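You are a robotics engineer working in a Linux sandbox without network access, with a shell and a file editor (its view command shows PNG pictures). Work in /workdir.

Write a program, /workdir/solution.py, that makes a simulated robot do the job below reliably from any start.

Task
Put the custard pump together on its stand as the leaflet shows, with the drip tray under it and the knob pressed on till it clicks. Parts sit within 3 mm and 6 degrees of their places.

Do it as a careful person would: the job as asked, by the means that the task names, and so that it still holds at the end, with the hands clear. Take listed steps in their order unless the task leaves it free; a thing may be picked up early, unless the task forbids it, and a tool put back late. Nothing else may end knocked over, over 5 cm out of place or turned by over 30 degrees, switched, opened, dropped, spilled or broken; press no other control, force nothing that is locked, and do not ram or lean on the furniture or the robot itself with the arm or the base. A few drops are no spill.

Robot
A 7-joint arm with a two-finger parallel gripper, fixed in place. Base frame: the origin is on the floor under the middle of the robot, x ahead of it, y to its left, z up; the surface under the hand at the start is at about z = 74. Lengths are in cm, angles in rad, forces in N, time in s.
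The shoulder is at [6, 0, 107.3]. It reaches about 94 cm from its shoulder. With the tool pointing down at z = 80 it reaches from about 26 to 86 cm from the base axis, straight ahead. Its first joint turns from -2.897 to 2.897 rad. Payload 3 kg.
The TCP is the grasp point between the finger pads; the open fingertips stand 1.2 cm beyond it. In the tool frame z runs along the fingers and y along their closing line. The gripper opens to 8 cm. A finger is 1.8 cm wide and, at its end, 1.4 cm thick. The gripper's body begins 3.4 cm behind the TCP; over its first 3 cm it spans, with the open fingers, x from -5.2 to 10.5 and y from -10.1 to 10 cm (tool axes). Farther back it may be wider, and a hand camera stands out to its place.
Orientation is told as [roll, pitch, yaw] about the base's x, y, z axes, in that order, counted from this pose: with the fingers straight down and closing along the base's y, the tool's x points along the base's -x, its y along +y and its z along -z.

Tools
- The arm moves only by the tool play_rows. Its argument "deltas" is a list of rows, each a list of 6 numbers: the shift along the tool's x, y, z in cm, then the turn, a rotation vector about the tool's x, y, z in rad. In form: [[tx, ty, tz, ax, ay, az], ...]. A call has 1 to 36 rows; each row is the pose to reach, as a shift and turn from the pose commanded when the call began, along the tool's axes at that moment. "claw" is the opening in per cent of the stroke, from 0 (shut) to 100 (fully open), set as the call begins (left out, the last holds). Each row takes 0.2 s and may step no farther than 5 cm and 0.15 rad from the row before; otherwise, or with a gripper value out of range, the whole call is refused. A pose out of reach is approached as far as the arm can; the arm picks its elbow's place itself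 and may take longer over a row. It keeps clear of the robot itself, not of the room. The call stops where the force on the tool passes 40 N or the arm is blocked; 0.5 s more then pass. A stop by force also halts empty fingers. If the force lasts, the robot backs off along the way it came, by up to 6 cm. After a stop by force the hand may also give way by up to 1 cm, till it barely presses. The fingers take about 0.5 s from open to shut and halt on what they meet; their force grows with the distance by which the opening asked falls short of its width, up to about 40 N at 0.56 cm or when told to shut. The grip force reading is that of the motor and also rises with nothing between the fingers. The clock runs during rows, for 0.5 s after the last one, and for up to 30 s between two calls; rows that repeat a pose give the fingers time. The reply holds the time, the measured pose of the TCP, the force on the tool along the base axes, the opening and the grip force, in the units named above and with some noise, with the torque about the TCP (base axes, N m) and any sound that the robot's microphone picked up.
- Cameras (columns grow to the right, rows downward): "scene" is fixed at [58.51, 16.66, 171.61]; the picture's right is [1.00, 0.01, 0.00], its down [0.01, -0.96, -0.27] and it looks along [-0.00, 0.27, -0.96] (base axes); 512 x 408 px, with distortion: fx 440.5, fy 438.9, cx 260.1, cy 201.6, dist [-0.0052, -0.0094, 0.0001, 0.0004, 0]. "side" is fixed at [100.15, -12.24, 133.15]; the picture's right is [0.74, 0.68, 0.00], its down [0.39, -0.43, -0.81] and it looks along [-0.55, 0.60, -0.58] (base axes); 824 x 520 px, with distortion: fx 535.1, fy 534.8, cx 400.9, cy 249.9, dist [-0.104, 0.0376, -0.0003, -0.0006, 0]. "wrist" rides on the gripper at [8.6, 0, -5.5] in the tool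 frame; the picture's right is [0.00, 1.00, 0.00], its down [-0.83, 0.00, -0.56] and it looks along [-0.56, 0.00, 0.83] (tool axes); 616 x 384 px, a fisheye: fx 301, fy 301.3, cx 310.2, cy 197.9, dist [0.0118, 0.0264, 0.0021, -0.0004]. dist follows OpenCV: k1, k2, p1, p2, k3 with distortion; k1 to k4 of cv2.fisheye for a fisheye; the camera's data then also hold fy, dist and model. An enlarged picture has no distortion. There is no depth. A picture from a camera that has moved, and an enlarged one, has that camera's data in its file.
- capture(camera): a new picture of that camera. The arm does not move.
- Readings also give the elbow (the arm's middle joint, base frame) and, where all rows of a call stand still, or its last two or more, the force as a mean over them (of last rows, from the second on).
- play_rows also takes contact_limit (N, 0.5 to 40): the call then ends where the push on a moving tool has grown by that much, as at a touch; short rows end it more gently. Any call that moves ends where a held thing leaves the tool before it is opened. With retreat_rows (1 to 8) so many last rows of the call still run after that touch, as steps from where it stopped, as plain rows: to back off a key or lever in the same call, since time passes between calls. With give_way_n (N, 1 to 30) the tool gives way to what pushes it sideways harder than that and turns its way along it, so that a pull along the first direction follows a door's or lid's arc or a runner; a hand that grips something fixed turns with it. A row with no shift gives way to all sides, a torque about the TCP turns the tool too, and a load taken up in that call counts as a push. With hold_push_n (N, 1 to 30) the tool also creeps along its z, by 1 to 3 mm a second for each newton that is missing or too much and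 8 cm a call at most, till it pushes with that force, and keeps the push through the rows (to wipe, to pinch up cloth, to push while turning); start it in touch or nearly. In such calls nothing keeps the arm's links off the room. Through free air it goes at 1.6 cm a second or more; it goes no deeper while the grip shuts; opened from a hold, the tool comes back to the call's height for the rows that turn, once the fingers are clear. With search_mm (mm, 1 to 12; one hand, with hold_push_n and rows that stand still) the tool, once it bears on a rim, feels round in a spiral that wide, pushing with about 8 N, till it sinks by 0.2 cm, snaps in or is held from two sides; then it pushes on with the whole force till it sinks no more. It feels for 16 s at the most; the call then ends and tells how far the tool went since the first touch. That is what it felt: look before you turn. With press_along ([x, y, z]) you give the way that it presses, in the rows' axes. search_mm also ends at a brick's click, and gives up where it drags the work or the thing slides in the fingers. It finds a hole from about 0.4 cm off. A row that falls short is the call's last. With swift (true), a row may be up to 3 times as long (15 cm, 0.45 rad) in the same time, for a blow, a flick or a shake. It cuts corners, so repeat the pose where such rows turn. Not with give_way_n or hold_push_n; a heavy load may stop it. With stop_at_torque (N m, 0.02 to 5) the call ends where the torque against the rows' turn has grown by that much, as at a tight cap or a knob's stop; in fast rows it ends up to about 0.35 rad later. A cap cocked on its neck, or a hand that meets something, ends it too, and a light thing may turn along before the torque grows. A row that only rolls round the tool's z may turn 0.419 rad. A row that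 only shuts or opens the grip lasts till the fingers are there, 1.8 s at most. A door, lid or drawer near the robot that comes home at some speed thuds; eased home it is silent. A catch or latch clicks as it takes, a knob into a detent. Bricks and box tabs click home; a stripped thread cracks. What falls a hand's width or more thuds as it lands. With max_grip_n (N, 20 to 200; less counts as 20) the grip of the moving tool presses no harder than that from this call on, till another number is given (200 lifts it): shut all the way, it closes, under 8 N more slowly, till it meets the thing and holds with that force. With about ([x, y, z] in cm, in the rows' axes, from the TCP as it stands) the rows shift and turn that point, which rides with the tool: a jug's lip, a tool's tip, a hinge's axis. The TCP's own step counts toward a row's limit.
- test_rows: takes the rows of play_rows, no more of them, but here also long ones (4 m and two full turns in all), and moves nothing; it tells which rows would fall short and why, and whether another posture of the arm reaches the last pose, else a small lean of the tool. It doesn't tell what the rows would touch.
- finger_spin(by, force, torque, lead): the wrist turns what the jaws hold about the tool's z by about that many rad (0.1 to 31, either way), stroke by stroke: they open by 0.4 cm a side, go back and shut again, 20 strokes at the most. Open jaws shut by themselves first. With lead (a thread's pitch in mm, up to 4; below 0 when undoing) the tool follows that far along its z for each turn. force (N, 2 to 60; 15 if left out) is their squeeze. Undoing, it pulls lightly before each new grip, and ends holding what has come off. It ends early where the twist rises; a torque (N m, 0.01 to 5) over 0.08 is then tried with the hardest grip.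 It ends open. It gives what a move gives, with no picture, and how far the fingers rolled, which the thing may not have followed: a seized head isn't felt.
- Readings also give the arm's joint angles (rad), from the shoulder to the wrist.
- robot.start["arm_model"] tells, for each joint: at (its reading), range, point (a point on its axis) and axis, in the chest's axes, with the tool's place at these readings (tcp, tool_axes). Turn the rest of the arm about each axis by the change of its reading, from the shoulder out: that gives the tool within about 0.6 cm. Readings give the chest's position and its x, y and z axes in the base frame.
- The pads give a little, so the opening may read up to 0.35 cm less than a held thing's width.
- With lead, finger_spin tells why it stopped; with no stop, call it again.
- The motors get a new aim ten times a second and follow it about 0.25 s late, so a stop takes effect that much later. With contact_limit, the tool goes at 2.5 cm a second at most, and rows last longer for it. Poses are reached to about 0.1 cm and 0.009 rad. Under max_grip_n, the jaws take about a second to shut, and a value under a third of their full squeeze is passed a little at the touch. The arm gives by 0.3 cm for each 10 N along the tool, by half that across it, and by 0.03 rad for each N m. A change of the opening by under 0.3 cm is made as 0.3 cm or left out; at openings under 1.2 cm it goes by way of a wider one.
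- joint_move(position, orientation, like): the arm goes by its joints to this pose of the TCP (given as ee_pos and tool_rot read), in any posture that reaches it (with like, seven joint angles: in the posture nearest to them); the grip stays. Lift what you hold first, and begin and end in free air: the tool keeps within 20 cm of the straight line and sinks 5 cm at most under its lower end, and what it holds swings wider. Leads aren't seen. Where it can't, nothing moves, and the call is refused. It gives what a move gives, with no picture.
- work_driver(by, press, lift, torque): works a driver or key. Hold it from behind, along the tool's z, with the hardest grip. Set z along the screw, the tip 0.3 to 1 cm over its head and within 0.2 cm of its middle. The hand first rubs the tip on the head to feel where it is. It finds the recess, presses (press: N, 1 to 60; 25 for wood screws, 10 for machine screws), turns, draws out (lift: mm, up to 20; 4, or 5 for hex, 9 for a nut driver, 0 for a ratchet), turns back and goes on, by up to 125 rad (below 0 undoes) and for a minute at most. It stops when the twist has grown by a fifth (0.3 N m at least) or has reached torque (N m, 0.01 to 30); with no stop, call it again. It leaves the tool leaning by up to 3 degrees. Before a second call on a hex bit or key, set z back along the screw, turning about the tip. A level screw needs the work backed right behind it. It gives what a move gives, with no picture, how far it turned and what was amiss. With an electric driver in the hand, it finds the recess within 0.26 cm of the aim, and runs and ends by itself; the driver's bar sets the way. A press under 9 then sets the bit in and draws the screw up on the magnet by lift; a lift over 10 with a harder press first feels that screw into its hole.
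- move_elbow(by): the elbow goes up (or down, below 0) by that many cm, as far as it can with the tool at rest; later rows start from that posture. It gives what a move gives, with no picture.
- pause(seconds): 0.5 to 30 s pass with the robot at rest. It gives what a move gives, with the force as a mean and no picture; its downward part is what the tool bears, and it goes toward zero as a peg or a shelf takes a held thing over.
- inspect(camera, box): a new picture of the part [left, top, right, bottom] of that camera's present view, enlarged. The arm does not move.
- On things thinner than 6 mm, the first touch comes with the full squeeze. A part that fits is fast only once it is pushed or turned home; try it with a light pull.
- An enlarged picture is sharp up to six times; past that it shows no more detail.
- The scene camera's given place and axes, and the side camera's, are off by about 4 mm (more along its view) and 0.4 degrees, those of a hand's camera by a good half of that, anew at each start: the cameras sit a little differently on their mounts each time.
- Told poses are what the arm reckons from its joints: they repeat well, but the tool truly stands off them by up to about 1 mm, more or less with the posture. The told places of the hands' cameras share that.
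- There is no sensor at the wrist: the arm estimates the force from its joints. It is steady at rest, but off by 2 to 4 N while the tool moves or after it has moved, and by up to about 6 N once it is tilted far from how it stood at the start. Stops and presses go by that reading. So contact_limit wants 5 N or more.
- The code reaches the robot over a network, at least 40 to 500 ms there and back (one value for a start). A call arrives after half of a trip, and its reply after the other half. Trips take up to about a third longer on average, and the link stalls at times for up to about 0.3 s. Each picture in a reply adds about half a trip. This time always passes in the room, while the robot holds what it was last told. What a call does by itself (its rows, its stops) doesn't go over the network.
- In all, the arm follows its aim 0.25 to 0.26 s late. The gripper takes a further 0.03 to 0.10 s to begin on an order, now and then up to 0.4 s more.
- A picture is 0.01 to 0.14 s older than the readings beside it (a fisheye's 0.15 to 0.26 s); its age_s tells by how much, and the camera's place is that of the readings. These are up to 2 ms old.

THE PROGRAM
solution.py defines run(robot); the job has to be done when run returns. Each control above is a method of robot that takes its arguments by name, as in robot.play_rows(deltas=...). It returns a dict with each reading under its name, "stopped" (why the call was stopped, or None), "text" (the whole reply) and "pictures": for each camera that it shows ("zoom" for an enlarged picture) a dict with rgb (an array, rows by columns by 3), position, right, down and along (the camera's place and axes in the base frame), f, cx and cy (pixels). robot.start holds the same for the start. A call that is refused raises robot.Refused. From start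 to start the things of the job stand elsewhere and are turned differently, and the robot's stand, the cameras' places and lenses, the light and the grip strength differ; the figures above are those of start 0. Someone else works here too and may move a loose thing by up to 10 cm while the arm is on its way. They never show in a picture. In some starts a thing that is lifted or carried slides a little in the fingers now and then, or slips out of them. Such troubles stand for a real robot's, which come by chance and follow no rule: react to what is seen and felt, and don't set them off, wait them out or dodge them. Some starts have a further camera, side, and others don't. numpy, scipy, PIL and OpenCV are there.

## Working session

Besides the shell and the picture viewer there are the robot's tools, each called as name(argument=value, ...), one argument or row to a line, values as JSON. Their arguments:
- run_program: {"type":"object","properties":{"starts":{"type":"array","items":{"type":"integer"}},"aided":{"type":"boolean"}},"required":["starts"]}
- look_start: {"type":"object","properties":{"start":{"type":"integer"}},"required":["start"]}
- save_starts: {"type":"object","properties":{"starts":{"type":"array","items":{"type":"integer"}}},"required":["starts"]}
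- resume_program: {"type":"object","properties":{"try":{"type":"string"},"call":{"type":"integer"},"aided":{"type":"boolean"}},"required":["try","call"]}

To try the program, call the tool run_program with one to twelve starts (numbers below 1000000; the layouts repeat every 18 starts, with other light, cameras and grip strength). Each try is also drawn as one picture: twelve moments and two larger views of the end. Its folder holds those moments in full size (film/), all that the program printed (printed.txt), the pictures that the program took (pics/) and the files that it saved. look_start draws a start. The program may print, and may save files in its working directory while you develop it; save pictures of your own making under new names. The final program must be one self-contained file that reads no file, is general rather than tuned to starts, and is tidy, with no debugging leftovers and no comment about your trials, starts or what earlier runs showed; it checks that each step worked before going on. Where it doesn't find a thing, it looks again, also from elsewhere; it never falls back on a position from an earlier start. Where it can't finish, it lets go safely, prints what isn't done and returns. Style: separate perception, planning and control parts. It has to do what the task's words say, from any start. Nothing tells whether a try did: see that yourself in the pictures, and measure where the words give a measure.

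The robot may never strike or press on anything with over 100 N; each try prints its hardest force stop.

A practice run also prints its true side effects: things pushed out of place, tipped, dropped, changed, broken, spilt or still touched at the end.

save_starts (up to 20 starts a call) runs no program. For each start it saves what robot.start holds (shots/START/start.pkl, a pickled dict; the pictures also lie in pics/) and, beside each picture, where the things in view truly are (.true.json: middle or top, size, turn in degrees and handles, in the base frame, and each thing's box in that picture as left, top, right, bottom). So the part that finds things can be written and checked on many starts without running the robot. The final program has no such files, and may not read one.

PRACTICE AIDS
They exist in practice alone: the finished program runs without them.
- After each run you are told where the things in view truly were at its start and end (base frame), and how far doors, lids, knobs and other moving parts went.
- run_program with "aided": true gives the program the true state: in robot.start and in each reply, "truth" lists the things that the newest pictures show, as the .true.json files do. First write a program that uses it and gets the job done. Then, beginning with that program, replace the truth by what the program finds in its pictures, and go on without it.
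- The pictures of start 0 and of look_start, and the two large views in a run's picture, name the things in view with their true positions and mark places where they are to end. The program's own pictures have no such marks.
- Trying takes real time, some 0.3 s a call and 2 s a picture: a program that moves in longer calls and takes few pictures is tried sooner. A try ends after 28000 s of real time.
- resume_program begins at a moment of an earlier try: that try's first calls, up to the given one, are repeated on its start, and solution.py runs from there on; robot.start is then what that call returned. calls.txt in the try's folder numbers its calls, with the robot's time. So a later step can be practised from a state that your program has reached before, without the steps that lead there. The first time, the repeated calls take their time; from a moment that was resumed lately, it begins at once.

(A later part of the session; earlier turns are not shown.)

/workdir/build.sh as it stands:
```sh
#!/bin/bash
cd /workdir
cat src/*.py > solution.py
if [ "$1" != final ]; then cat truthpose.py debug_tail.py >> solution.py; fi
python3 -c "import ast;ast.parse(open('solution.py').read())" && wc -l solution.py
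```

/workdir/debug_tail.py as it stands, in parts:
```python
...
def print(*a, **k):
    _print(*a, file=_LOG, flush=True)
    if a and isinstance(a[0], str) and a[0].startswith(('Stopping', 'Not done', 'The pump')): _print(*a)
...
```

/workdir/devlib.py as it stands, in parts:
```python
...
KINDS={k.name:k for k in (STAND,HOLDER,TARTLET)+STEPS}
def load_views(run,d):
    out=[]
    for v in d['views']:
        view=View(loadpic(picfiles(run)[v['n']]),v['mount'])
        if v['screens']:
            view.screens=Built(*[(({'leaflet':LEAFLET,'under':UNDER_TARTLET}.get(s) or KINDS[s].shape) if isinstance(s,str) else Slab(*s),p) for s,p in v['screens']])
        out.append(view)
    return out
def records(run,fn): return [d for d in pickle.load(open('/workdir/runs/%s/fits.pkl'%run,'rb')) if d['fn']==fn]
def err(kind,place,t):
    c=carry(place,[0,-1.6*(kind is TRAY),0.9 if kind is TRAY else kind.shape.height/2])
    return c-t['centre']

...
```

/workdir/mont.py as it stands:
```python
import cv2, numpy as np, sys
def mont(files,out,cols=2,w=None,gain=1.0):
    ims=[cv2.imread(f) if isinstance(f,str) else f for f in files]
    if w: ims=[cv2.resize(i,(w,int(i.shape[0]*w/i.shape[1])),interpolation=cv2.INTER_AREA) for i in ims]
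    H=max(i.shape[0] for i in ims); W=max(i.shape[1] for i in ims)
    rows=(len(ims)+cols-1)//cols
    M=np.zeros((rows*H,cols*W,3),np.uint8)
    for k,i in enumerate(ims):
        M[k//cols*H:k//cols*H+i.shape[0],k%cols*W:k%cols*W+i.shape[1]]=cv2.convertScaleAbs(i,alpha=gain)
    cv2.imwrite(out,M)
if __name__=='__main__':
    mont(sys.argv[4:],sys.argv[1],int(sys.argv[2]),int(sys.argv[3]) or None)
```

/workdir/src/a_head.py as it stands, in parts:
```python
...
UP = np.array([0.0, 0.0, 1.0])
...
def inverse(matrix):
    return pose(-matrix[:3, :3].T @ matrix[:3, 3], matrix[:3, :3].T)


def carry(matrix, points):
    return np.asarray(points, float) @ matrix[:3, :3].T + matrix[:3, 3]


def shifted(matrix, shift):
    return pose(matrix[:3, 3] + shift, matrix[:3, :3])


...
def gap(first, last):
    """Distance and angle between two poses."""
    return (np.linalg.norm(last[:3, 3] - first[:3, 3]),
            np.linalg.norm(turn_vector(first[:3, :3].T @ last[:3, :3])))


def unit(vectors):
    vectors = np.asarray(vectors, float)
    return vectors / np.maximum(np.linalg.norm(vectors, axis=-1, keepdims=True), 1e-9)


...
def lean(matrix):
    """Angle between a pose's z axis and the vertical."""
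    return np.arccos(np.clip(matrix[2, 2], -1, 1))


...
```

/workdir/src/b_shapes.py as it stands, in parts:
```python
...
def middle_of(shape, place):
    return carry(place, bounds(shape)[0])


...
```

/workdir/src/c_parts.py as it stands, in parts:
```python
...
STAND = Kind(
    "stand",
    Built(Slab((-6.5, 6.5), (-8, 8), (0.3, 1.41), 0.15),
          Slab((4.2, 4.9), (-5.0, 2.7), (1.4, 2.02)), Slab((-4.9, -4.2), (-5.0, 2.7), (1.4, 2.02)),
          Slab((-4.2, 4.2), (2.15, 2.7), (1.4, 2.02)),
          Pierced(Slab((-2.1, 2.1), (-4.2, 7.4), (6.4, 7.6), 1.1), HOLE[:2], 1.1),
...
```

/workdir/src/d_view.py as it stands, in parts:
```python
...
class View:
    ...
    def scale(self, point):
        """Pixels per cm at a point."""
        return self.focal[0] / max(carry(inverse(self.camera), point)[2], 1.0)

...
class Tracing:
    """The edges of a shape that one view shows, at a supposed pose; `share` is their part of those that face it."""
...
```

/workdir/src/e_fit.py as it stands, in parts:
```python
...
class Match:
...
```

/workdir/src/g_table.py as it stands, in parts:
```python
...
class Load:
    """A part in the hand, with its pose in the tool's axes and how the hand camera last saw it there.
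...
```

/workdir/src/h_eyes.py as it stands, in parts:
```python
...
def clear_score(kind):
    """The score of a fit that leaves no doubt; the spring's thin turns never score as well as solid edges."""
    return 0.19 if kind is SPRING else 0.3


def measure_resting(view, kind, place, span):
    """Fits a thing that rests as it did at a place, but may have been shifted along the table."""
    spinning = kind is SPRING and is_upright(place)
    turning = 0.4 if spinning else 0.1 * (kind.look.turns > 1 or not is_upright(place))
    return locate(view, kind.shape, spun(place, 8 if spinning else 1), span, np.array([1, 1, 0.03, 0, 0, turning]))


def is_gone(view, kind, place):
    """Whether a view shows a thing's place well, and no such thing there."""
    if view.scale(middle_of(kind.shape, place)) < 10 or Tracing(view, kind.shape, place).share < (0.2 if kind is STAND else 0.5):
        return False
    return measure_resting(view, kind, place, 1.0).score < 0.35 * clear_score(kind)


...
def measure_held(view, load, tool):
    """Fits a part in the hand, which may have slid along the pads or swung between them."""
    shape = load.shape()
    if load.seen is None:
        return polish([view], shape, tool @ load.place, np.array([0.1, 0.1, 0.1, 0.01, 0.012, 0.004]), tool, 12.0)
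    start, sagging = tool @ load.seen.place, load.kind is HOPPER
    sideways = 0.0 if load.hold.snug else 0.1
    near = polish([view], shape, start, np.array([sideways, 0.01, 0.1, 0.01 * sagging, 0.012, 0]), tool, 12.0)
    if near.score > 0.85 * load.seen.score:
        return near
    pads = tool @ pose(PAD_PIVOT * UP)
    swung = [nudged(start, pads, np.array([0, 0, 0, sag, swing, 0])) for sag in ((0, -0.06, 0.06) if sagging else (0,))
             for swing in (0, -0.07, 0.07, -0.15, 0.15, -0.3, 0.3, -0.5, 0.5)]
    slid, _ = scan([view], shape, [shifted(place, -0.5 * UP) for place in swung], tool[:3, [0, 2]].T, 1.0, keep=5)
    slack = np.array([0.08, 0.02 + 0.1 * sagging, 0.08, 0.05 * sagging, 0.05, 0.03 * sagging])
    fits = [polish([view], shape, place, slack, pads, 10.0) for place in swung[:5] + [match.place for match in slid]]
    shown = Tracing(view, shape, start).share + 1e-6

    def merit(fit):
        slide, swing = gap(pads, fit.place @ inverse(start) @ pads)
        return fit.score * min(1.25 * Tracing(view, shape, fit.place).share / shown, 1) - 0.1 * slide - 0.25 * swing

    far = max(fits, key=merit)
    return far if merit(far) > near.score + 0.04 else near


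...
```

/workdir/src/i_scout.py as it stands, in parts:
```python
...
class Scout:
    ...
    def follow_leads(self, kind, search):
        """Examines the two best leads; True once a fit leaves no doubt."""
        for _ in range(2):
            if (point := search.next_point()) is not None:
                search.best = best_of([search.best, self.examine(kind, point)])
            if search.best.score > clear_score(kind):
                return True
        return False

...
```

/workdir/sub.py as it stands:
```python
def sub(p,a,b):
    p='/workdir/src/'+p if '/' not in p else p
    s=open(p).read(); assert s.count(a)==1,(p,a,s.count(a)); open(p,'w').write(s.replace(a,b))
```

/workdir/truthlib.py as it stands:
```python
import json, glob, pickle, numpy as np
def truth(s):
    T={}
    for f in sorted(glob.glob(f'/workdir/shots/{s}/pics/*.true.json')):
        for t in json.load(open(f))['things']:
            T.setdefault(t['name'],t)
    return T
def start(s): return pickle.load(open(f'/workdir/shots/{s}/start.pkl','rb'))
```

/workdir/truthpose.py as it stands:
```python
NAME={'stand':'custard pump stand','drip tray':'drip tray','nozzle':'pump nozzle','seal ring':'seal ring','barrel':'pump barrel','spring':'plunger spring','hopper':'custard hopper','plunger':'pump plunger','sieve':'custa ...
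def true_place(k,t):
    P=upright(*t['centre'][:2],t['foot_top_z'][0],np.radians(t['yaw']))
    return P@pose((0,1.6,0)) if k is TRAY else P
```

```bash
cd /workdir && grep -a "neigh #" runs/033_*/log.txt | awk '$5<0.21 && $4!="spring"' | sed 's/runs.033_//; s/.log.txt: *//' ; W=190 ./L 033 36 | sed 's/ q3=[-0-9.]*//; s/ F\[[^]]*\]//' | awk '/^FIT hopper/{f=1} f{print} /HOME True plunger/{exit}' | grep -av "neigh\|  #.*play_\[[0-9]*\]  t" | cut -c1-170 | head -90
```

```text
start25neigh #50 barrel 0.14 share 0.70 scale 12 moved 0.09 cpu 0.4
start25neigh #60 nozzle 0.12 share 0.70 scale 14 moved 0.08 cpu 0.3
start31neigh #45 nozzle 0.13 share 0.94 scale 12 moved 0.56 cpu 0.4
start31neigh #51 nozzle 0.17 share 0.74 scale 14 moved 0.69 cpu 0.4
start33neigh #52 stand 0.18 share 0.24 scale 10 moved 0.17 cpu 1.5
start34neigh #48 knob 0.20 share 1.00 scale 14 moved 0.59 cpu 0.5
start34neigh #54 knob 0.09 share 0.86 scale 16 moved 0.47 cpu 0.4
start35neigh #78 nozzle 0.19 share 1.00 scale 12 moved 0.76 cpu 0.4
FIT hopper (after #196)
PICK hopper (after #196)
  #197 play_[1] {'claw': 30.0} t395 [49.77, 34.15, 96.08] w2.42/0 
   resting hopper 0.46 moved [ 0.17  0.17 -0.04] at [48.94 58.62 73.97] tilt 0.0
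  #204 play_[11] {'contact_limit': 7} t408 [44.38, 61.29, 80.48] w2.42/0 
  #205 play_[1] {'claw': 0.0} t409 [44.39, 61.27, 80.49] w0.35/28 
   held hopper 0.41/0.00 slid [-0.05  0.05  0.02] turn [-0.05  0.13 -0.03] at [48.83 58.72 73.96] tilt 0.2 nom at [48.85 58.66 73.98] 
Looking again: the hopper has slipped out of the fingers.
FREE_HAND  (after #209)
  #210 play_[1] {'claw': 30.0} t415 [44.38, 61.34, 92.6] w2.42/0 
SURVEY hopper (after #211)
  #216 play_[1] {'claw': 100.0} t426 [14.74, 41.07, 106.04] w8.01/0 
   resting plunger 0.42 moved [ 0.  0. -0.] at [74.25 34.23 74.51] tilt 0.0
   resting plunger 0.01 moved [ 0.03 -0.34 -0.  ] at [70.38 37.77 74.51] tilt 0.0
   strays hopper 0.41@[ 7. 68.] 0.38@[52. 61.] 0.31@[22. 17.] true None
   strays hopper 0.60@[47. 62.] 0.30@[39. -7.] 0.26@[14. -4.] true None
EXAMINE hopper (after #225)
   fallen hopper 0.12 lead [37.8 42.6 74. ] at [37.36 45.17 81.73] tilt 172.0 cpu 19
EXAMINE hopper (after #232)
   fallen hopper 0.40 lead [46.7 62.2 74. ] at [45.76 60.82 75.88] tilt 56.8 cpu 14
   preparation ('hopper', array([48.9, 57.4, 74. ]), 0) cpu 2.3
PUT_ASIDE hopper (after #239)
PICK hopper (after #239)
  #240 play_[1] {'claw': 30.0} t505 [46.73, 62.23, 86.41] w2.38/0 
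   resting hopper 0.39 moved [-0.01 -0.03  0.01] at [45.75 60.79 75.89] tilt 56.8
  #247 play_[11] {'contact_limit': 7} t521 [47.32, 53.33, 79.74] w2.38/0 
  #248 play_[1] {'claw': 0.0} t522 [47.35, 53.33, 79.78] w0.32/28 
   held hopper 0.31/0.00 slid [ 0.03 -0.02 -0.01] turn [-0.58  0.23  0.09] at [45.69 60.73 75.89] tilt 57.0 nom at [45.72 60.74 75.87] 
   held hopper 0.41/0.31 slid [ 0.1  -0.16  0.19] turn [ 1.59 -0.08 -0.  ] at [49.09 57.26 81.82] tilt 0.8 nom at [48.96 57.38 82.03] 
  #256 play_[15] {'contact_limit': 7} t540 [52.36, 53.5, 80.95] w0.32/28 
  #257 play_[1] {'claw': 30.0} t541 [52.37, 53.5, 80.97] w2.42/0 
   resting hopper 0.46 moved [ 0.11 -0.17 -0.04] at [49.02 57.25 73.97] tilt 0.0
   preparation None cpu 0.3
FIT hopper (after #259)
PICK hopper (after #259)
  #260 play_[1] {'claw': 30.0} t545 [52.37, 53.52, 87.96] w2.42/0 
   resting hopper 0.45 moved [ 0.02 -0.02 -0.01] at [49.04 57.23 73.96] tilt 0.0
  #270 play_[11] {'contact_limit': 7} t562 [44.61, 59.81, 80.61] w2.42/0 
  #271 play_[1] {'claw': 0.0} t563 [44.61, 59.84, 80.65] w0.35/28 
   held hopper 0.41/0.00 slid [0.02 0.05 0.03] turn [-0.15  0.    0.01] at [49.01 57.2  73.96] tilt 0.1 nom at [49.06 57.19 73.99] 
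   held hopper 0.42/0.41 slid [0.02 0.03 0.03] turn [-0.25 -0.08 -0.  ] at [51.01 35.57 94.14] tilt 0.2 nom at [51.09 35.54 94.2 ] 
   resting barrel 0.53 moved [ 0.02 -0.04 -0.  ] at [49.77 34.13 82.39] tilt 0.0
  #281 play_[8] {'contact_limit': 7} t580 [46.19, 37.76, 93.66] w0.35/28 
  #282 play_[4] {'contact_limit': 7} t582 [46.18, 37.82, 92.99] w0.35/28 
  #283 play_[1] {'claw': 30.0} t583 [46.18, 37.83, 93.0] w2.45/0 
   seated hopper 0.41 off seat [-0.06  0.01 -0.04] at [49.71 34.14 86.15] tilt 0.0
   HOME True hopper
   preparation None cpu 0.4
FIT plunger (after #285)
PICK plunger (after #285)
  #286 play_[1] {'claw': 32.5} t588 [46.19, 37.86, 100.01] w2.45/0 
   resting plunger 0.35 moved [ 0.39 -0.   -0.01] at [74.64 34.23 74.5 ] tilt 0.0
  #294 play_[11] {'contact_limit': 7} t603 [74.78, 34.2, 84.8] w2.45/0 
  #295 play_[1] {'claw': 0.0} t605 [74.78, 34.2, 84.79] w0.98/28 
   held plunger 0.37/0.00 slid [0.02 0.03 0.01] turn [-0.15  0.02  0.  ] at [74.68 34.13 74.5 ] tilt 0.1 nom at [74.71 34.11 74.5 ] 
   held plunger 0.24/0.37 slid [-0.1   0.   -0.03] turn [-0.   -0.29  0.  ] at [51.37 35.63 91.91] tilt 0.6 nom at [51.34 35.55 91.88] 
   resting hopper 0.43 moved [-0.05  0.03 -0.03] at [49.72 34.16 86.16] tilt 0.0
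  #305 play_[8] {'contact_limit': 7} t623 [49.9, 34.28, 98.38] w0.88/28 stopped in row 6: CONTACT
  #306 play_[6] {'contact_limit': 7} t624 [49.84, 34.23, 98.34] w0.88/28 stopped in row 5: CONTACT
  #308 play_[7] {'contact_limit': 7} t628 [49.7, 34.17, 98.34] w0.88/28 stopped in row 5: CONTACT
  #309 play_[5] {'contact_limit': 7} t629 [49.69, 34.17, 98.34] w0.88/28 stopped in row 3: CONTACT
  #311 play_[7] {'contact_limit': 7} t632 [49.85, 34.38, 98.34] w0.88/28 stopped in row 5: CONTACT
  #312 play_[5] {'contact_limit': 7} t634 [49.86, 34.34, 98.34] w0.88/28 stopped in row 4: CONTACT
  #314 play_[7] {'contact_limit': 7} t637 [49.62, 34.31, 98.36] w0.88/28 stopped in row 5: CONTACT
  #315 play_[5] {'contact_limit': 7} t639 [49.63, 34.35, 98.36] w0.88/28 stopped in row 4: CONTACT
  #317 play_[7] {'contact_limit': 7} t642 [49.84, 34.14, 98.33] w0.88/28 stopped in row 5: CONTACT
  #318 play_[5] {'contact_limit': 7} t644 [49.89, 34.2, 98.35] w0.88/28 stopped in row 4: CONTACT
   held plunger 0.24/0.37 slid [-0.13 -0.    0.04] turn [-0.   -0.54 -0.  ] at [51.14 35.62 91.93] tilt 0.6 nom at [51.08 35.52 91.97] 
   resting hopper 0.44 moved [ 0.   -0.02 -0.  ] at [49.72 34.15 86.15] tilt 0.0
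  #326 play_[8] {'contact_limit': 7} t657 [49.82, 34.26, 98.34] w0.88/28 stopped in row 6: CONTACT
  #327 play_[5] {'contact_limit': 7} t659 [49.81, 34.21, 98.34] w0.88/28 stopped in row 4: CONTACT
  #329 play_[7] {'contact_limit': 7} t662 [49.74, 34.25, 98.33] w0.88/28 stopped in row 5: CONTACT
  #330 play_[5] {'contact_limit': 7} t663 [49.76, 34.29, 98.33] w0.88/28 stopped in row 4: CONTACT
  #332 play_[7] {'contact_limit': 7} t667 [49.94, 34.5, 98.33] w0.88/28 stopped in row 5: CONTACT
  #333 play_[5] {'contact_limit': 7} t668 [49.91, 34.5, 98.33] w0.88/28 stopped in row 4: CONTACT
  #335 play_[7] {'contact_limit': 7} t672 [49.76, 34.44, 98.34] w0.88/28 stopped in row 5: CONTACT
  #336 play_[5] {'contact_limit': 7} t673 [49.72, 34.47, 98.34] w0.88/28 stopped in row 3: CONTACT
  #338 play_[7] {'contact_limit': 7} t676 [49.95, 34.24, 98.35] w0.88/28 stopped in row 5: CONTACT
  #339 play_[5] {'contact_limit': 7} t678 [50.0, 34.29, 98.35] w0.88/29 stopped in row 4: CONTACT
   held plunger 0.24/0.37 slid [-0.04  0.    0.04] turn [-0.  -0.2  0. ] at [51.05 35.53 91.92] tilt 0.4 nom at [51.06 35.49 91.96] 
   resting hopper 0.44 moved [ 0.02  0.01 -0.  ] at [49.74 34.16 86.15] tilt 0.0
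  #347 play_[8] {'contact_limit': 7} t691 [49.83, 34.27, 98.31] w0.88/28 stopped in row 7: CONTACT
  #348 play_[5] {'contact_limit': 7} t693 [49.83, 34.23, 98.31] w0.88/28 stopped in row 3: CONTACT
  #350 play_[7] {'contact_limit': 7} t696 [49.73, 34.2, 98.31] w0.88/28 stopped in row 5: CONTACT
  #351 play_[5] {'contact_limit': 7} t698 [49.72, 34.2, 98.31] w0.88/28 stopped in row 4: CONTACT
  #353 play_[7] {'contact_limit': 7} t701 [49.97, 34.47, 98.33] w0.88/28 stopped in row 5: CONTACT
  #354 play_[5] {'contact_limit': 7} t702 [49.97, 34.42, 98.32] w0.88/28 stopped in row 4: CONTACT
  #356 play_[7] {'contact_limit': 7} t706 [49.75, 34.47, 98.33] w0.88/28 stopped in row 5: CONTACT
  #357 play_[5] {'contact_limit': 7} t707 [49.68, 34.44, 98.33] w0.88/28 stopped in row 4: CONTACT
  #359 play_[7] {'contact_limit': 7} t710 [49.98, 34.2, 98.32] w0.88/28 stopped in row 5: CONTACT
```

```bash
cd /workdir && ls runs/033_start36/fit_*plunger* runs/033_start34/fit_*neigh*; W=190 ./L 033 36 | sed 's/ q3=[-0-9.]*//' | awk '/#29[5-9] |#30[0-6] /{print} /Looking again: the plunger/{f=1} f{print} /HOME True plunger/{exit}' | grep -av "neigh" | cut -c1-170 | head -70
```

```text
runs/033_start34/fit_054_neigh_knob.jpg
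runs/033_start36/fit_011_plunger.jpg
runs/033_start36/fit_219_plunger.jpg
runs/033_start36/fit_291_plunger.jpg
runs/033_start36/fit_296_held_plunger.jpg
runs/033_start36/fit_300_held_plunger.jpg
runs/033_start36/fit_321_held_plunger.jpg
runs/033_start36/fit_342_held_plunger.jpg
runs/033_start36/fit_375_plunger.jpg
runs/033_start36/fit_377_plunger.jpg
runs/033_start36/fit_383_fallen_plunger.jpg
runs/033_start36/fit_385_fallen_plunger.jpg
runs/033_start36/fit_390_fallen_plunger.jpg
runs/033_start36/fit_392_fallen_plunger.jpg
runs/033_start36/fit_397_plunger.jpg
runs/033_start36/fit_399_plunger.jpg
runs/033_start36/fit_402_fallen_plunger.jpg
runs/033_start36/fit_404_fallen_plunger.jpg
runs/033_start36/fit_407_fallen_plunger.jpg
runs/033_start36/fit_410_fallen_plunger.jpg
runs/033_start36/fit_413_plunger.jpg
runs/033_start36/fit_416_fallen_plunger.jpg
runs/033_start36/fit_420_fallen_plunger.jpg
runs/033_start36/fit_422_fallen_plunger.jpg
runs/033_start36/fit_424_fallen_plunger.jpg
runs/033_start36/fit_428_plunger.jpg
runs/033_start36/fit_434_fallen_plunger.jpg
runs/033_start36/fit_438_fallen_plunger.jpg
runs/033_start36/fit_442_fallen_plunger.jpg
runs/033_start36/fit_444_fallen_plunger.jpg
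runs/033_start36/fit_451_plunger.jpg
runs/033_start36/fit_454_fallen_plunger.jpg
runs/033_start36/fit_456_fallen_plunger.jpg
runs/033_start36/fit_458_fallen_plunger.jpg
runs/033_start36/fit_460_fallen_plunger.jpg
runs/033_start36/fit_468_plunger.jpg
runs/033_start36/fit_473_held_plunger.jpg
runs/033_start36/fit_477_held_plunger.jpg
runs/033_start36/fit_486_seat_plunger.jpg
  #295 play_[1] {'claw': 0.0} t605 [74.78, 34.2, 84.79] F[1.4, 0.1, 0.3] w0.98/28 
  #297 play_[6]  t607 [74.74, 34.2, 88.29] F[1.1, -0.4, -2.3] w0.88/28 
  #299 play_[17]  t613 [51.35, 35.59, 102.17] F[1.4, -1.1, -1.6] w0.88/28 
  #303 play_[4]  t619 [49.85, 34.22, 102.15] F[2.4, -1.6, -1.0] w0.88/28 
  #304 play_[5]  t621 [49.85, 34.22, 98.8] F[1.0, 0.7, -1.3] w0.88/28 
  #305 play_[8] {'contact_limit': 7} t623 [49.9, 34.28, 98.38] F[0.8, 0.7, 0.5] w0.88/28 stopped in row 6: CONTACT
  #306 play_[6] {'contact_limit': 7} t624 [49.84, 34.23, 98.34] F[0.9, 0.8, -0.7] w0.88/28 stopped in row 5: CONTACT
Looking again: the plunger met something on its way in.
FREE_HAND  (after #361)
  #362 play_[17]  t719 [74.68, 34.19, 88.69] F[0.1, 0.4, -1.2] w0.88/28 
  #363 play_[15] {'contact_limit': 7} t722 [74.77, 34.25, 86.41] F[1.2, -1.9, -1.6] w0.88/28 stopped in row 11: CONTACT
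  #364 play_[7] {'contact_limit': 7} t723 [74.75, 34.23, 86.4] F[0.8, -0.8, -1.8] w0.88/28 stopped in row 4: CONTACT
  #365 play_[1] {'claw': 32.5} t724 [74.69, 34.2, 86.4] F[0.2, -1.1, -2.1] w2.59/0 
  #366 play_[8]  t727 [74.65, 34.17, 93.4] F[1.5, -1.5, -1.0] w2.59/0 
SURVEY plunger (after #366)
  #367 play_[7]  t729 [74.55, 34.16, 105.98] F[0.6, -0.7, -0.4] w2.59/0 
  #372 play_[1] {'claw': 100.0} t739 [14.74, 41.08, 106.0] F[-0.3, -2.3, -1.0] w8.01/0 
   resting plunger 0.44 moved [-0.17 -0.05 -0.  ] at [74.08 34.18 74.51] tilt 0.0
   resting plunger 0.01 moved [-0.02 -0.34 -0.  ] at [70.33 37.77 74.51] tilt 0.0
   strays plunger 0.79@[10. 68.] 0.52@[29. 14.] 0.28@[52. 38.] true None
   resting plunger 0.44 moved [-0.32 -0.12 -0.  ] at [73.76 34.06 74.51] tilt 0.0
   resting plunger 0.03 moved [-0.36 -0.12  0.  ] at [70.05 38.16 74.51] tilt 0.0
   strays plunger 0.31@[49. 38.] 0.26@[44. 31.] 0.12@[33. 46.] true None
EXAMINE plunger (after #377)
  #382 play_[8]  t755 [74.17, 34.24, 90.69] F[-0.2, -1.0, -0.9] w8.01/0 
   fallen plunger 0.28 lead [74.1 34.2 74.5] at [74.49 34.17 74.47] tilt 0.1 cpu 15
EXAMINE plunger (after #385)
  #386 play_[8]  t779 [74.03, 34.11, 106.4] F[0.2, -0.9, -1.1] w8.01/0 
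   fallen plunger 0.16 lead [51.9 37.5 90.2] at [ 53.82  39.69 100.75] tilt 150.6 cpu 20
   resting plunger 0.41 moved [ 0.31  0.13 -0.  ] at [74.07 34.19 74.51] tilt 0.0
   resting plunger -0.00 moved [-0.32 -0.28 -0.  ] at [70.29 38.29 74.51] tilt 0.0
   strays plunger 0.71@[29. 16.] 0.26@[52. 37.] 0.18@[45. 31.] true None
   resting plunger 0.44 moved [-0.31 -0.12 -0.  ] at [73.76 34.06 74.5 ] tilt 0.0
   resting plunger 0.03 moved [-0.36 -0.15  0.  ] at [70.07 38.15 74.51] tilt 0.0
   strays plunger 0.28@[49. 38.] 0.26@[44. 31.] 0.13@[33. 47.] true None
EXAMINE plunger (after #399)
   fallen plunger 0.16 lead [49.1 38.5 90.3] at [ 52.79  39.84 103.06] tilt 149.9 cpu 19
EXAMINE plunger (after #404)
  #406 play_[5]  t857 [44.22, 30.77, 101.53] F[-1.1, 0.0, -1.0] w8.01/0 
  #408 play_[5]  t860 [44.19, 30.75, 106.57] F[-0.3, -0.4, -1.0] w8.01/0 
   fallen plunger 0.13 lead [44.2 30.8 77.3] at [45.89 31.28 77.46] tilt 22.9 cpu 34
   resting plunger 0.30 moved [ 0.46 -0.01 -0.  ] at [74.22 34.06 74.5 ] tilt 0.0
   resting plunger 0.00 moved [-0.18 -0.24  0.  ] at [70.45 38.35 74.51] tilt 0.0
   strays plunger 0.80@[25. 40.] 0.68@[35. 26.] 0.31@[54. 71.] true None
EXAMINE plunger (after #413)
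  #415 play_[8]  t904 [35.23, 26.16, 90.24] F[-0.2, -1.0, -0.4] w8.01/0 
  #417 play_[4]  t906 [35.27, 26.26, 92.7] F[0.3, -0.8, -1.0] w8.01/0 
  #419 play_[4]  t913 [35.29, 26.27, 90.25] F[-0.4, -0.4, 0.3] w8.01/0 
   fallen plunger 0.09 lead [35.3 26.2 74. ] at [37.05 27.94 75.54] tilt 97.2 cpu 16
EXAMINE plunger (after #420)
   fallen plunger 0.08 lead [24.7 39.6 74. ] at [26.09 40.15 75.79] tilt 98.8 cpu 16
  #425 play_[8]  t956 [24.64, 39.61, 105.97] F[-1.1, -0.3, -0.7] w8.01/0 
   resting plunger 0.15 moved [ 0.4   0.11 -0.  ] at [74.62 34.17 74.5 ] tilt 0.0
   resting plunger -0.02 moved [-0.4  -0.28 -0.  ] at [70.15 37.88 74.5 ] tilt 0.0
   strays plunger 0.80@[13. 53.] 0.79@[15. 48.] 0.70@[27. 33.] true None
EXAMINE plunger (after #428)
  #433 play_[8]  t972 [78.58, 33.16, 90.18] F[1.4, 0.6, -1.2] w8.01/0 
  #435 play_[4]  t974 [78.46, 33.11, 92.63] F[0.7, -0.6, -1.6] w8.01/0 
  #437 play_[4]  t981 [78.64, 33.25, 90.22] F[-0.4, -0.2, 0.6] w8.01/0 
   fallen plunger 0.08 lead [84.3 35.8 74. ] at [82.55 33.66 75.62] tilt 94.0 cpu 17
EXAMINE plunger (after #438)
  #439 play_[4]  t1000 [78.5, 33.23, 92.81] F[0.9, -0.5, -0.9] w8.01/0 
  #441 play_[4]  t1004 [73.7, 42.32, 90.25] F[0.5, -1.0, 0.2] w8.01/0 
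   fallen plunger 0.11 lead [86.7 50.4 74. ] at [85.09 48.72 74.82] tilt 56.2 cpu 16
  #445 play_[8]  t1028 [71.46, 40.94, 106.05] F[0.3, -0.2, -0.5] w8.01/0 
   resting plunger 0.43 moved [-0.07 -0.    0.  ] at [74.55 34.16 74.5 ] tilt 0.0
   resting plunger 0.02 moved [-0.37  0.31  0.  ] at [70.1  38.08 74.5 ] tilt 0.0
   strays plunger 0.76@[43. 13.] 0.24@[51. 36.] 0.22@[53. 70.] true None
EXAMINE plunger (after #451)
  #453 play_[8]  t1042 [42.92, 13.15, 90.2] F[1.3, -0.1, 0.1] w8.01/0 
```

```bash
cd /workdir && python3 mont.py /tmp/m.png 3 440 runs/033_start36/fit_296_held_plunger.jpg runs/033_start36/fit_300_held_plunger.jpg runs/033_start36/fit_342_held_plunger.jpg runs/033_start36/fit_477_held_plunger.jpg runs/033_start36/fit_383_fallen_plunger.jpg runs/033_start34/fit_054_neigh_knob.jpg
```

```text
(no output)
```

View /tmp/m.png

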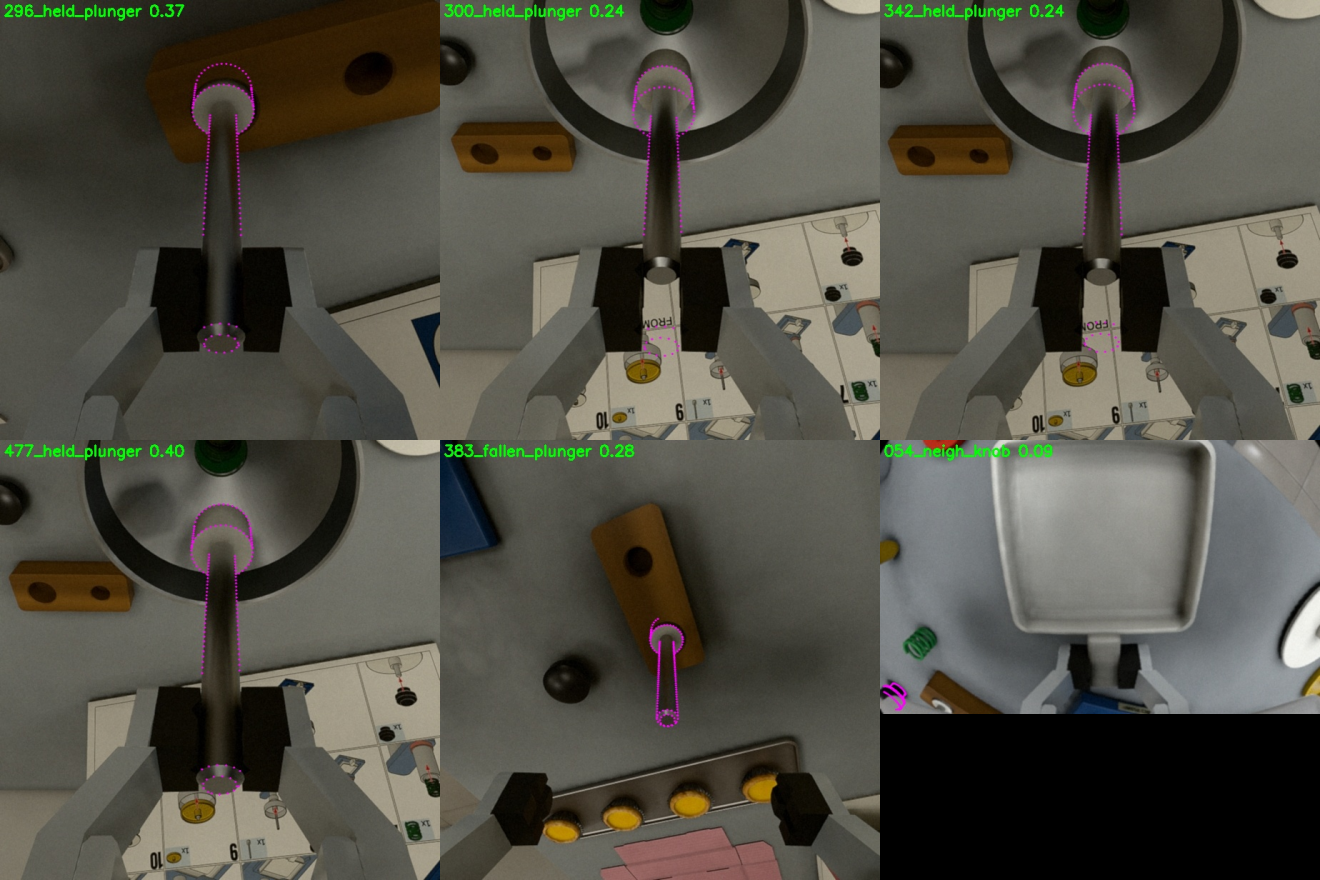

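```bash
cd /workdir && cat devlib.py test_held.py; du -sh runs/033_start36; df -h /workdir | tail -1
```

```text
import glob,sys,time,pickle
sys.path.insert(0,'/workdir')
SRC=''.join(open(f).read() for f in sorted(glob.glob('/workdir/src/*.py')))
exec(compile(SRC,'/tmp/all.py','exec')); open('/tmp/all.py','w').write(SRC)
from truthlib import truth,start
import mont
np.set_printoptions(precision=2,suppress=True,linewidth=170)
exec(open('/workdir/truthpose.py').read())
def leaflets():
    try: return pickle.load(open('/workdir/leaflets.pkl','rb'))
    except Exception:
        L=[]
        for s in range(18):
            c=np.array(truth(s)['custard pump stand']['centre']); c[2]=74
            L.append(Overview(View(start(s)['pictures']['scene']),c,48).find_leaflet(c).place)
        pickle.dump(L,open('/workdir/leaflets.pkl','wb')); return L
def truth_table(s):
    import json
    T=truth(s); places={k:true_place(k,T[NAME[k.name]]) for k in (STAND,)+STEPS}; places[HOLDER]=places[PLUNGER]@pose(-POCKET)
    tarts={tuple(t['centre']) for f in glob.glob(f'/workdir/shots/{s}/pics/*.true.json') for t in json.load(open(f))['things'] if t['name']=='tartlet'}
    t=Table(74.,places,[],[(LEAFLET,leaflets()[s])]+[(TARTLET.shape,upright(c[0],c[1],74)) for c in tarts]+[(UNDER_TARTLET,upright(c[0],c[1],74)) for c in tarts]); t.note_ground(); return t
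def loadpic(f):
    import json
    d=json.load(open(f[:-3]+'json')); d['rgb']=cv2.imread(f)[:,:,::-1].copy(); return d
def draw(view,shape,place,tag=''):
    im=view.rgb[:,:,::-1].copy()
    for u in Tracing(view,shape,place).pixels(place): cv2.circle(im,tuple(np.int32(np.round(u*16))),14,(255,0,255),-1,cv2.LINE_AA,4)
    cv2.putText(im,tag,(5,22),0,.7,(0,255,0),2); return im
KINDS={k.name:k for k in (STAND,HOLDER,TARTLET)+STEPS}
def load_views(run,d):
    out=[]
    for v in d['views']:
        view=View(loadpic(picfiles(run)[v['n']]),v['mount'])
        if v['screens']:
            view.screens=Built(*[(({'leaflet':LEAFLET,'under':UNDER_TARTLET}.get(s) or KINDS[s].shape) if isinstance(s,str) else Slab(*s),p) for s,p in v['screens']])
        out.append(view)
    return out
def records(run,fn): return [d for d in pickle.load(open('/workdir/runs/%s/fits.pkl'%run,'rb')) if d['fn']==fn]
def err(kind,place,t):
    c=carry(place,[0,-1.6*(kind is TRAY),0.9 if kind is TRAY else kind.shape.height/2])
    return c-t['centre']

@cache
def picfiles(run):
    import re
    ns=[int(m) for m in re.findall(r'#(\d+) (?:inspect|capture)',open('/workdir/runs/%s/log.txt'%run).read())]
    fs=sorted((f for f in glob.glob('/workdir/runs/%s/pics/*.png'%run) if '/000_' not in f),key=lambda f:int(f.split('/')[-1].split('_')[0]))
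    return dict(zip(ns,fs[-len(ns):]))
exec(open('/workdir/devlib.py').read())
for run in sorted(d.split('/')[-2] for d in glob.glob('/workdir/runs/02[1-9]*/fits.pkl')+glob.glob('/workdir/runs/0[3-9]*/fits.pkl')):
    for d in records(run,'held'):
        if d['e']==0 or d['score']>0.85*d['e'] and gap(d['out'],d['tool']@d['ref'])[0]<0.15: continue
        kind=KINDS[d['kind']]; view=load_views(run,d)[0]
        view.screens=Built(*finger_screens(2*(min(abs(v) for v in view.screens.members[0][0].y)+.1),d['tool']))
        load=Load(kind,kind.hold,d['place'],Match(d['ref'],d['e'])); t0=time.time()
        m=measure_held(view,load,d['tool']); t=d['truth']
        print(run,d['views'][0]['n'],kind.name,'old %.2f new %.2f'%(d['score']/d['e'],m.score/d['e']),'slid',(inverse(d['tool'])@m.place-d['ref'])[:3,3],'tilt %.1f'%np.degrees(lean(m.place)),*((err(kind,m.place,t),t['tilt']) if t else ()),'%.1fs'%(time.time()-t0))
94M	runs/033_start36
/dev/vda        252G  2.5G   79G   4% /
```

```bash
cd /workdir && cat > /tmp/e2.py <<'EOF'
from sub import sub
sub('h_eyes.py', '''[shifted(place, -0.5 * UP) for place in swung], tool[:3, [0, 2]].T, 1.0, keep=5)''', '''[shifted(place, -0.8 * UP) for place in swung], tool[:3, [0, 2]].T, 1.2, keep=5)''')
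sub('h_eyes.py', '''/ shown, 1) - 0.1 * slide - 0.25 * swing''', '''/ shown, 1) - 0.1 * min(slide, 0.6) - 0.25 * swing''')
sub('h_eyes.py', '''    if view.scale(middle_of(kind.shape, place)) < 10 or Tracing(view, kind.shape, place).share < (0.2 if kind is STAND else 0.5):
        return False
    return measure_resting(view, kind, place, 1.0).score < 0.35 * clear_score(kind)
''', '''    middle = carry(inverse(view.camera), middle_of(kind.shape, place))
    return (np.linalg.norm(middle) < 30 and unit(middle)[2] > 0.6
            and Tracing(view, kind.shape, place).share > (0.2 if kind is STAND else 0.5)
            and measure_resting(view, kind, place, 1.0).score < 0.38 * clear_score(kind))
''')
sub('i_scout.py', '''        """Examines the two best leads; True once a fit leaves no doubt."""
''', '''        """Examines the two best leads; True once a fit leaves no doubt, or little while other leads came to nothing."""
''')
sub('i_scout.py', '''            if search.best.score > clear_score(kind):
''', '''            if search.best.score > clear_score(kind) * max(1.05 - 0.08 * len(search.tried), 0.75):
''')
EOF
python3 -c "
import sys; sys.path.insert(0,'/workdir'); exec(open('/tmp/e2.py').read())"
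cat > test_held.py <<'EOF'
exec(open('/workdir/devlib.py').read())
for run in sorted(d.split('/')[-2] for d in glob.glob('/workdir/runs/%s*/fits.pkl'%sys.argv[1])):
    for d in records(run,'held'):
        if d['e']==0 or d['score']>0.85*d['e'] and gap(d['out'],d['tool']@d['ref'])[0]<0.15: continue
        kind=KINDS[d['kind']]; view=load_views(run,d)[0]
        load=Load(kind,kind.hold,d['place'],(),Match(d['ref'],d['e'])); t0=time.time()
        m=measure_held(view,load,d['tool']); t=d['truth']
        print(run,d['views'][0]['n'],kind.name,'old %.2f new %.2f'%(d['score']/d['e'],m.score/d['e']),'slid',(inverse(d['tool'])@m.place-d['ref'])[:3,3],'tilt %.1f'%np.degrees(lean(m.place)),*((err(kind,m.place,t),t['tilt']) if t else ()),'%.1fs'%(time.time()-t0))
EOF
cat > test_neigh.py <<'EOF'
exec(open('/workdir/devlib.py').read())
from collections import defaultdict
rng=np.random.default_rng(0); real=defaultdict(list); null=defaultdict(list)
for run in sorted(d.split('/')[-2] for d in glob.glob('/workdir/runs/%s*/fits.pkl'%sys.argv[1])):
    for d in records(run,'neigh'):
        kind=KINDS[d['kind']]; view=load_views(run,d)[0]
        middle = carry(inverse(view.camera), middle_of(kind.shape, d['place']))
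        if not (np.linalg.norm(middle) < 30 and unit(middle)[2] > 0.6): continue
        real[kind.name].append(d['score'])
        if len(null[kind.name])<3*(1+int(run[-2:])%8) :
            a=rng.uniform(0,7); p=shifted(d['place'],rng.uniform(3,8)*np.array([np.cos(a),np.sin(a),0]))
            if Tracing(view,kind.shape,p).share>(0.2 if kind is STAND else 0.5): null[kind.name].append(measure_resting(view,kind,p,1.0).score)
for k in real: print(k,len(real[k]),np.sort(real[k])[:4],'null',len(null[k]),np.percentile(null[k] or [0],[50,80,100]))
EOF
(python3 test_held.py 033 > /tmp/h.txt 2>&1 &) ; python3 test_neigh.py 033; sleep 20; cat /tmp/h.txt
```

```text
stand 71 [0.24 0.3  0.31 0.31] null 22 [0.04 0.07 0.17]
parts holder 70 [0.28 0.28 0.3  0.31] null 16 [0.12 0.13 0.31]
hopper 28 [0.26 0.37 0.39 0.39] null 13 [0.03 0.06 0.06]
seal ring 23 [0.43 0.44 0.44 0.45] null 15 [0.01 0.03 0.1 ]
lid 23 [0.48 0.51 0.52 0.53] null 15 [0.01 0.05 0.1 ]
drip tray 1 [0.42] null 1 [0.1 0.1 0.1]
spring 42 [0.14 0.17 0.17 0.18] null 13 [0.02 0.06 0.08]
barrel 24 [0.3  0.3  0.3  0.33] null 11 [0.04 0.09 0.13]
plunger 30 [0.27 0.28 0.28 0.3 ] null 14 [0.03 0.09 0.22]
knob 45 [0.21 0.27 0.27 0.29] null 15 [0.02 0.04 0.14]
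sieve 8 [0.46 0.47 0.48 0.48] null 7 [0.   0.02 0.05]
nozzle 3 [0.32 0.33 0.38] null 2 [0.02 0.02 0.02]
033_start25 313 lid old 0.71 new 0.71 slid [-0.03  0.01 -0.  ] tilt 0.5 1.0s
033_start30 53 drip tray old 0.67 new 0.67 slid [ 0.01  0.   -0.08] tilt 0.4 1.1s
033_start30 73 drip tray old 0.78 new 0.78 slid [-0.01  0.    0.01] tilt 0.6 3.7s
033_start30 252 lid old 0.82 new 0.82 slid [-0.02  0.01  0.02] tilt 0.5 0.9s
033_start31 238 sieve old 0.79 new 0.79 slid [ 0.02  0.02 -0.03] tilt 0.3 1.2s
033_start31 261 lid old 0.74 new 0.74 slid [ 0.    0.02 -0.02] tilt 0.4 1.0s
033_start32 170 seal ring old 0.82 new 0.82 slid [-0.   -0.03  0.01] tilt 0.2 1.0s
033_start32 213 spring old 0.78 new 0.78 slid [ 0.07  0.   -0.04] tilt 0.3 1.1s
033_start32 310 sieve old 0.85 new 0.85 slid [-0.02 -0.    0.04] tilt 0.2 1.1s
033_start32 333 lid old 0.66 new 0.66 slid [0.02 0.01 0.  ] tilt 0.4 0.9s
033_start33 224 hopper old 0.83 new 0.83 slid [-0.    0.03  0.07] tilt 0.3 1.1s
033_start33 270 sieve old 0.78 new 0.78 slid [ 0.    0.02 -0.02] tilt 0.6 1.1s
033_start33 293 lid old 0.76 new 0.76 slid [0.   0.01 0.01] tilt 0.3 1.0s
033_start34 152 seal ring old 0.85 new 0.85 slid [-0.   -0.03 -0.01] tilt 0.3 1.1s
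033_start34 287 lid old 0.79 new 0.79 slid [-0.02  0.    0.01] tilt 0.2 1.0s
033_start35 262 sieve old 0.84 new 0.84 slid [0.03 0.01 0.02] tilt 0.2 1.1s
033_start35 285 lid old 0.61 new 0.61 slid [ 0.02  0.01 -0.03] tilt 0.2 1.0s
033_start36 55 drip tray old 1.02 new 1.02 slid [-0.27 -0.05  0.31] tilt 4.2 1.3s
033_start36 141 seal ring old 0.83 new 0.83 slid [-0.    0.    0.02] tilt 0.4 1.0s
033_start36 253 hopper old 1.33 new 1.33 slid [ 0.1  -0.16  0.19] tilt 0.8 0.1s
033_start36 300 plunger old 0.66 new 0.99 slid [-0.05  0.01  1.74] tilt 0.1 1.2s
033_start36 321 plunger old 0.66 new 1.03 slid [-0.04  0.01  1.72] tilt 0.2 1.3s
033_start36 342 plunger old 0.66 new 1.00 slid [0.13 0.01 1.57] tilt 0.5 1.2s
033_start36 521 lid old 0.68 new 0.68 slid [-0.    0.01  0.01] tilt 0.1 1.1s
```

```bash
cd /workdir && python3 -c "
from sub import sub
sub('h_eyes.py','0.38 * clear_score(kind)','0.5 * clear_score(kind)')" && ./build.sh
```

```text
2616 solution.py
```

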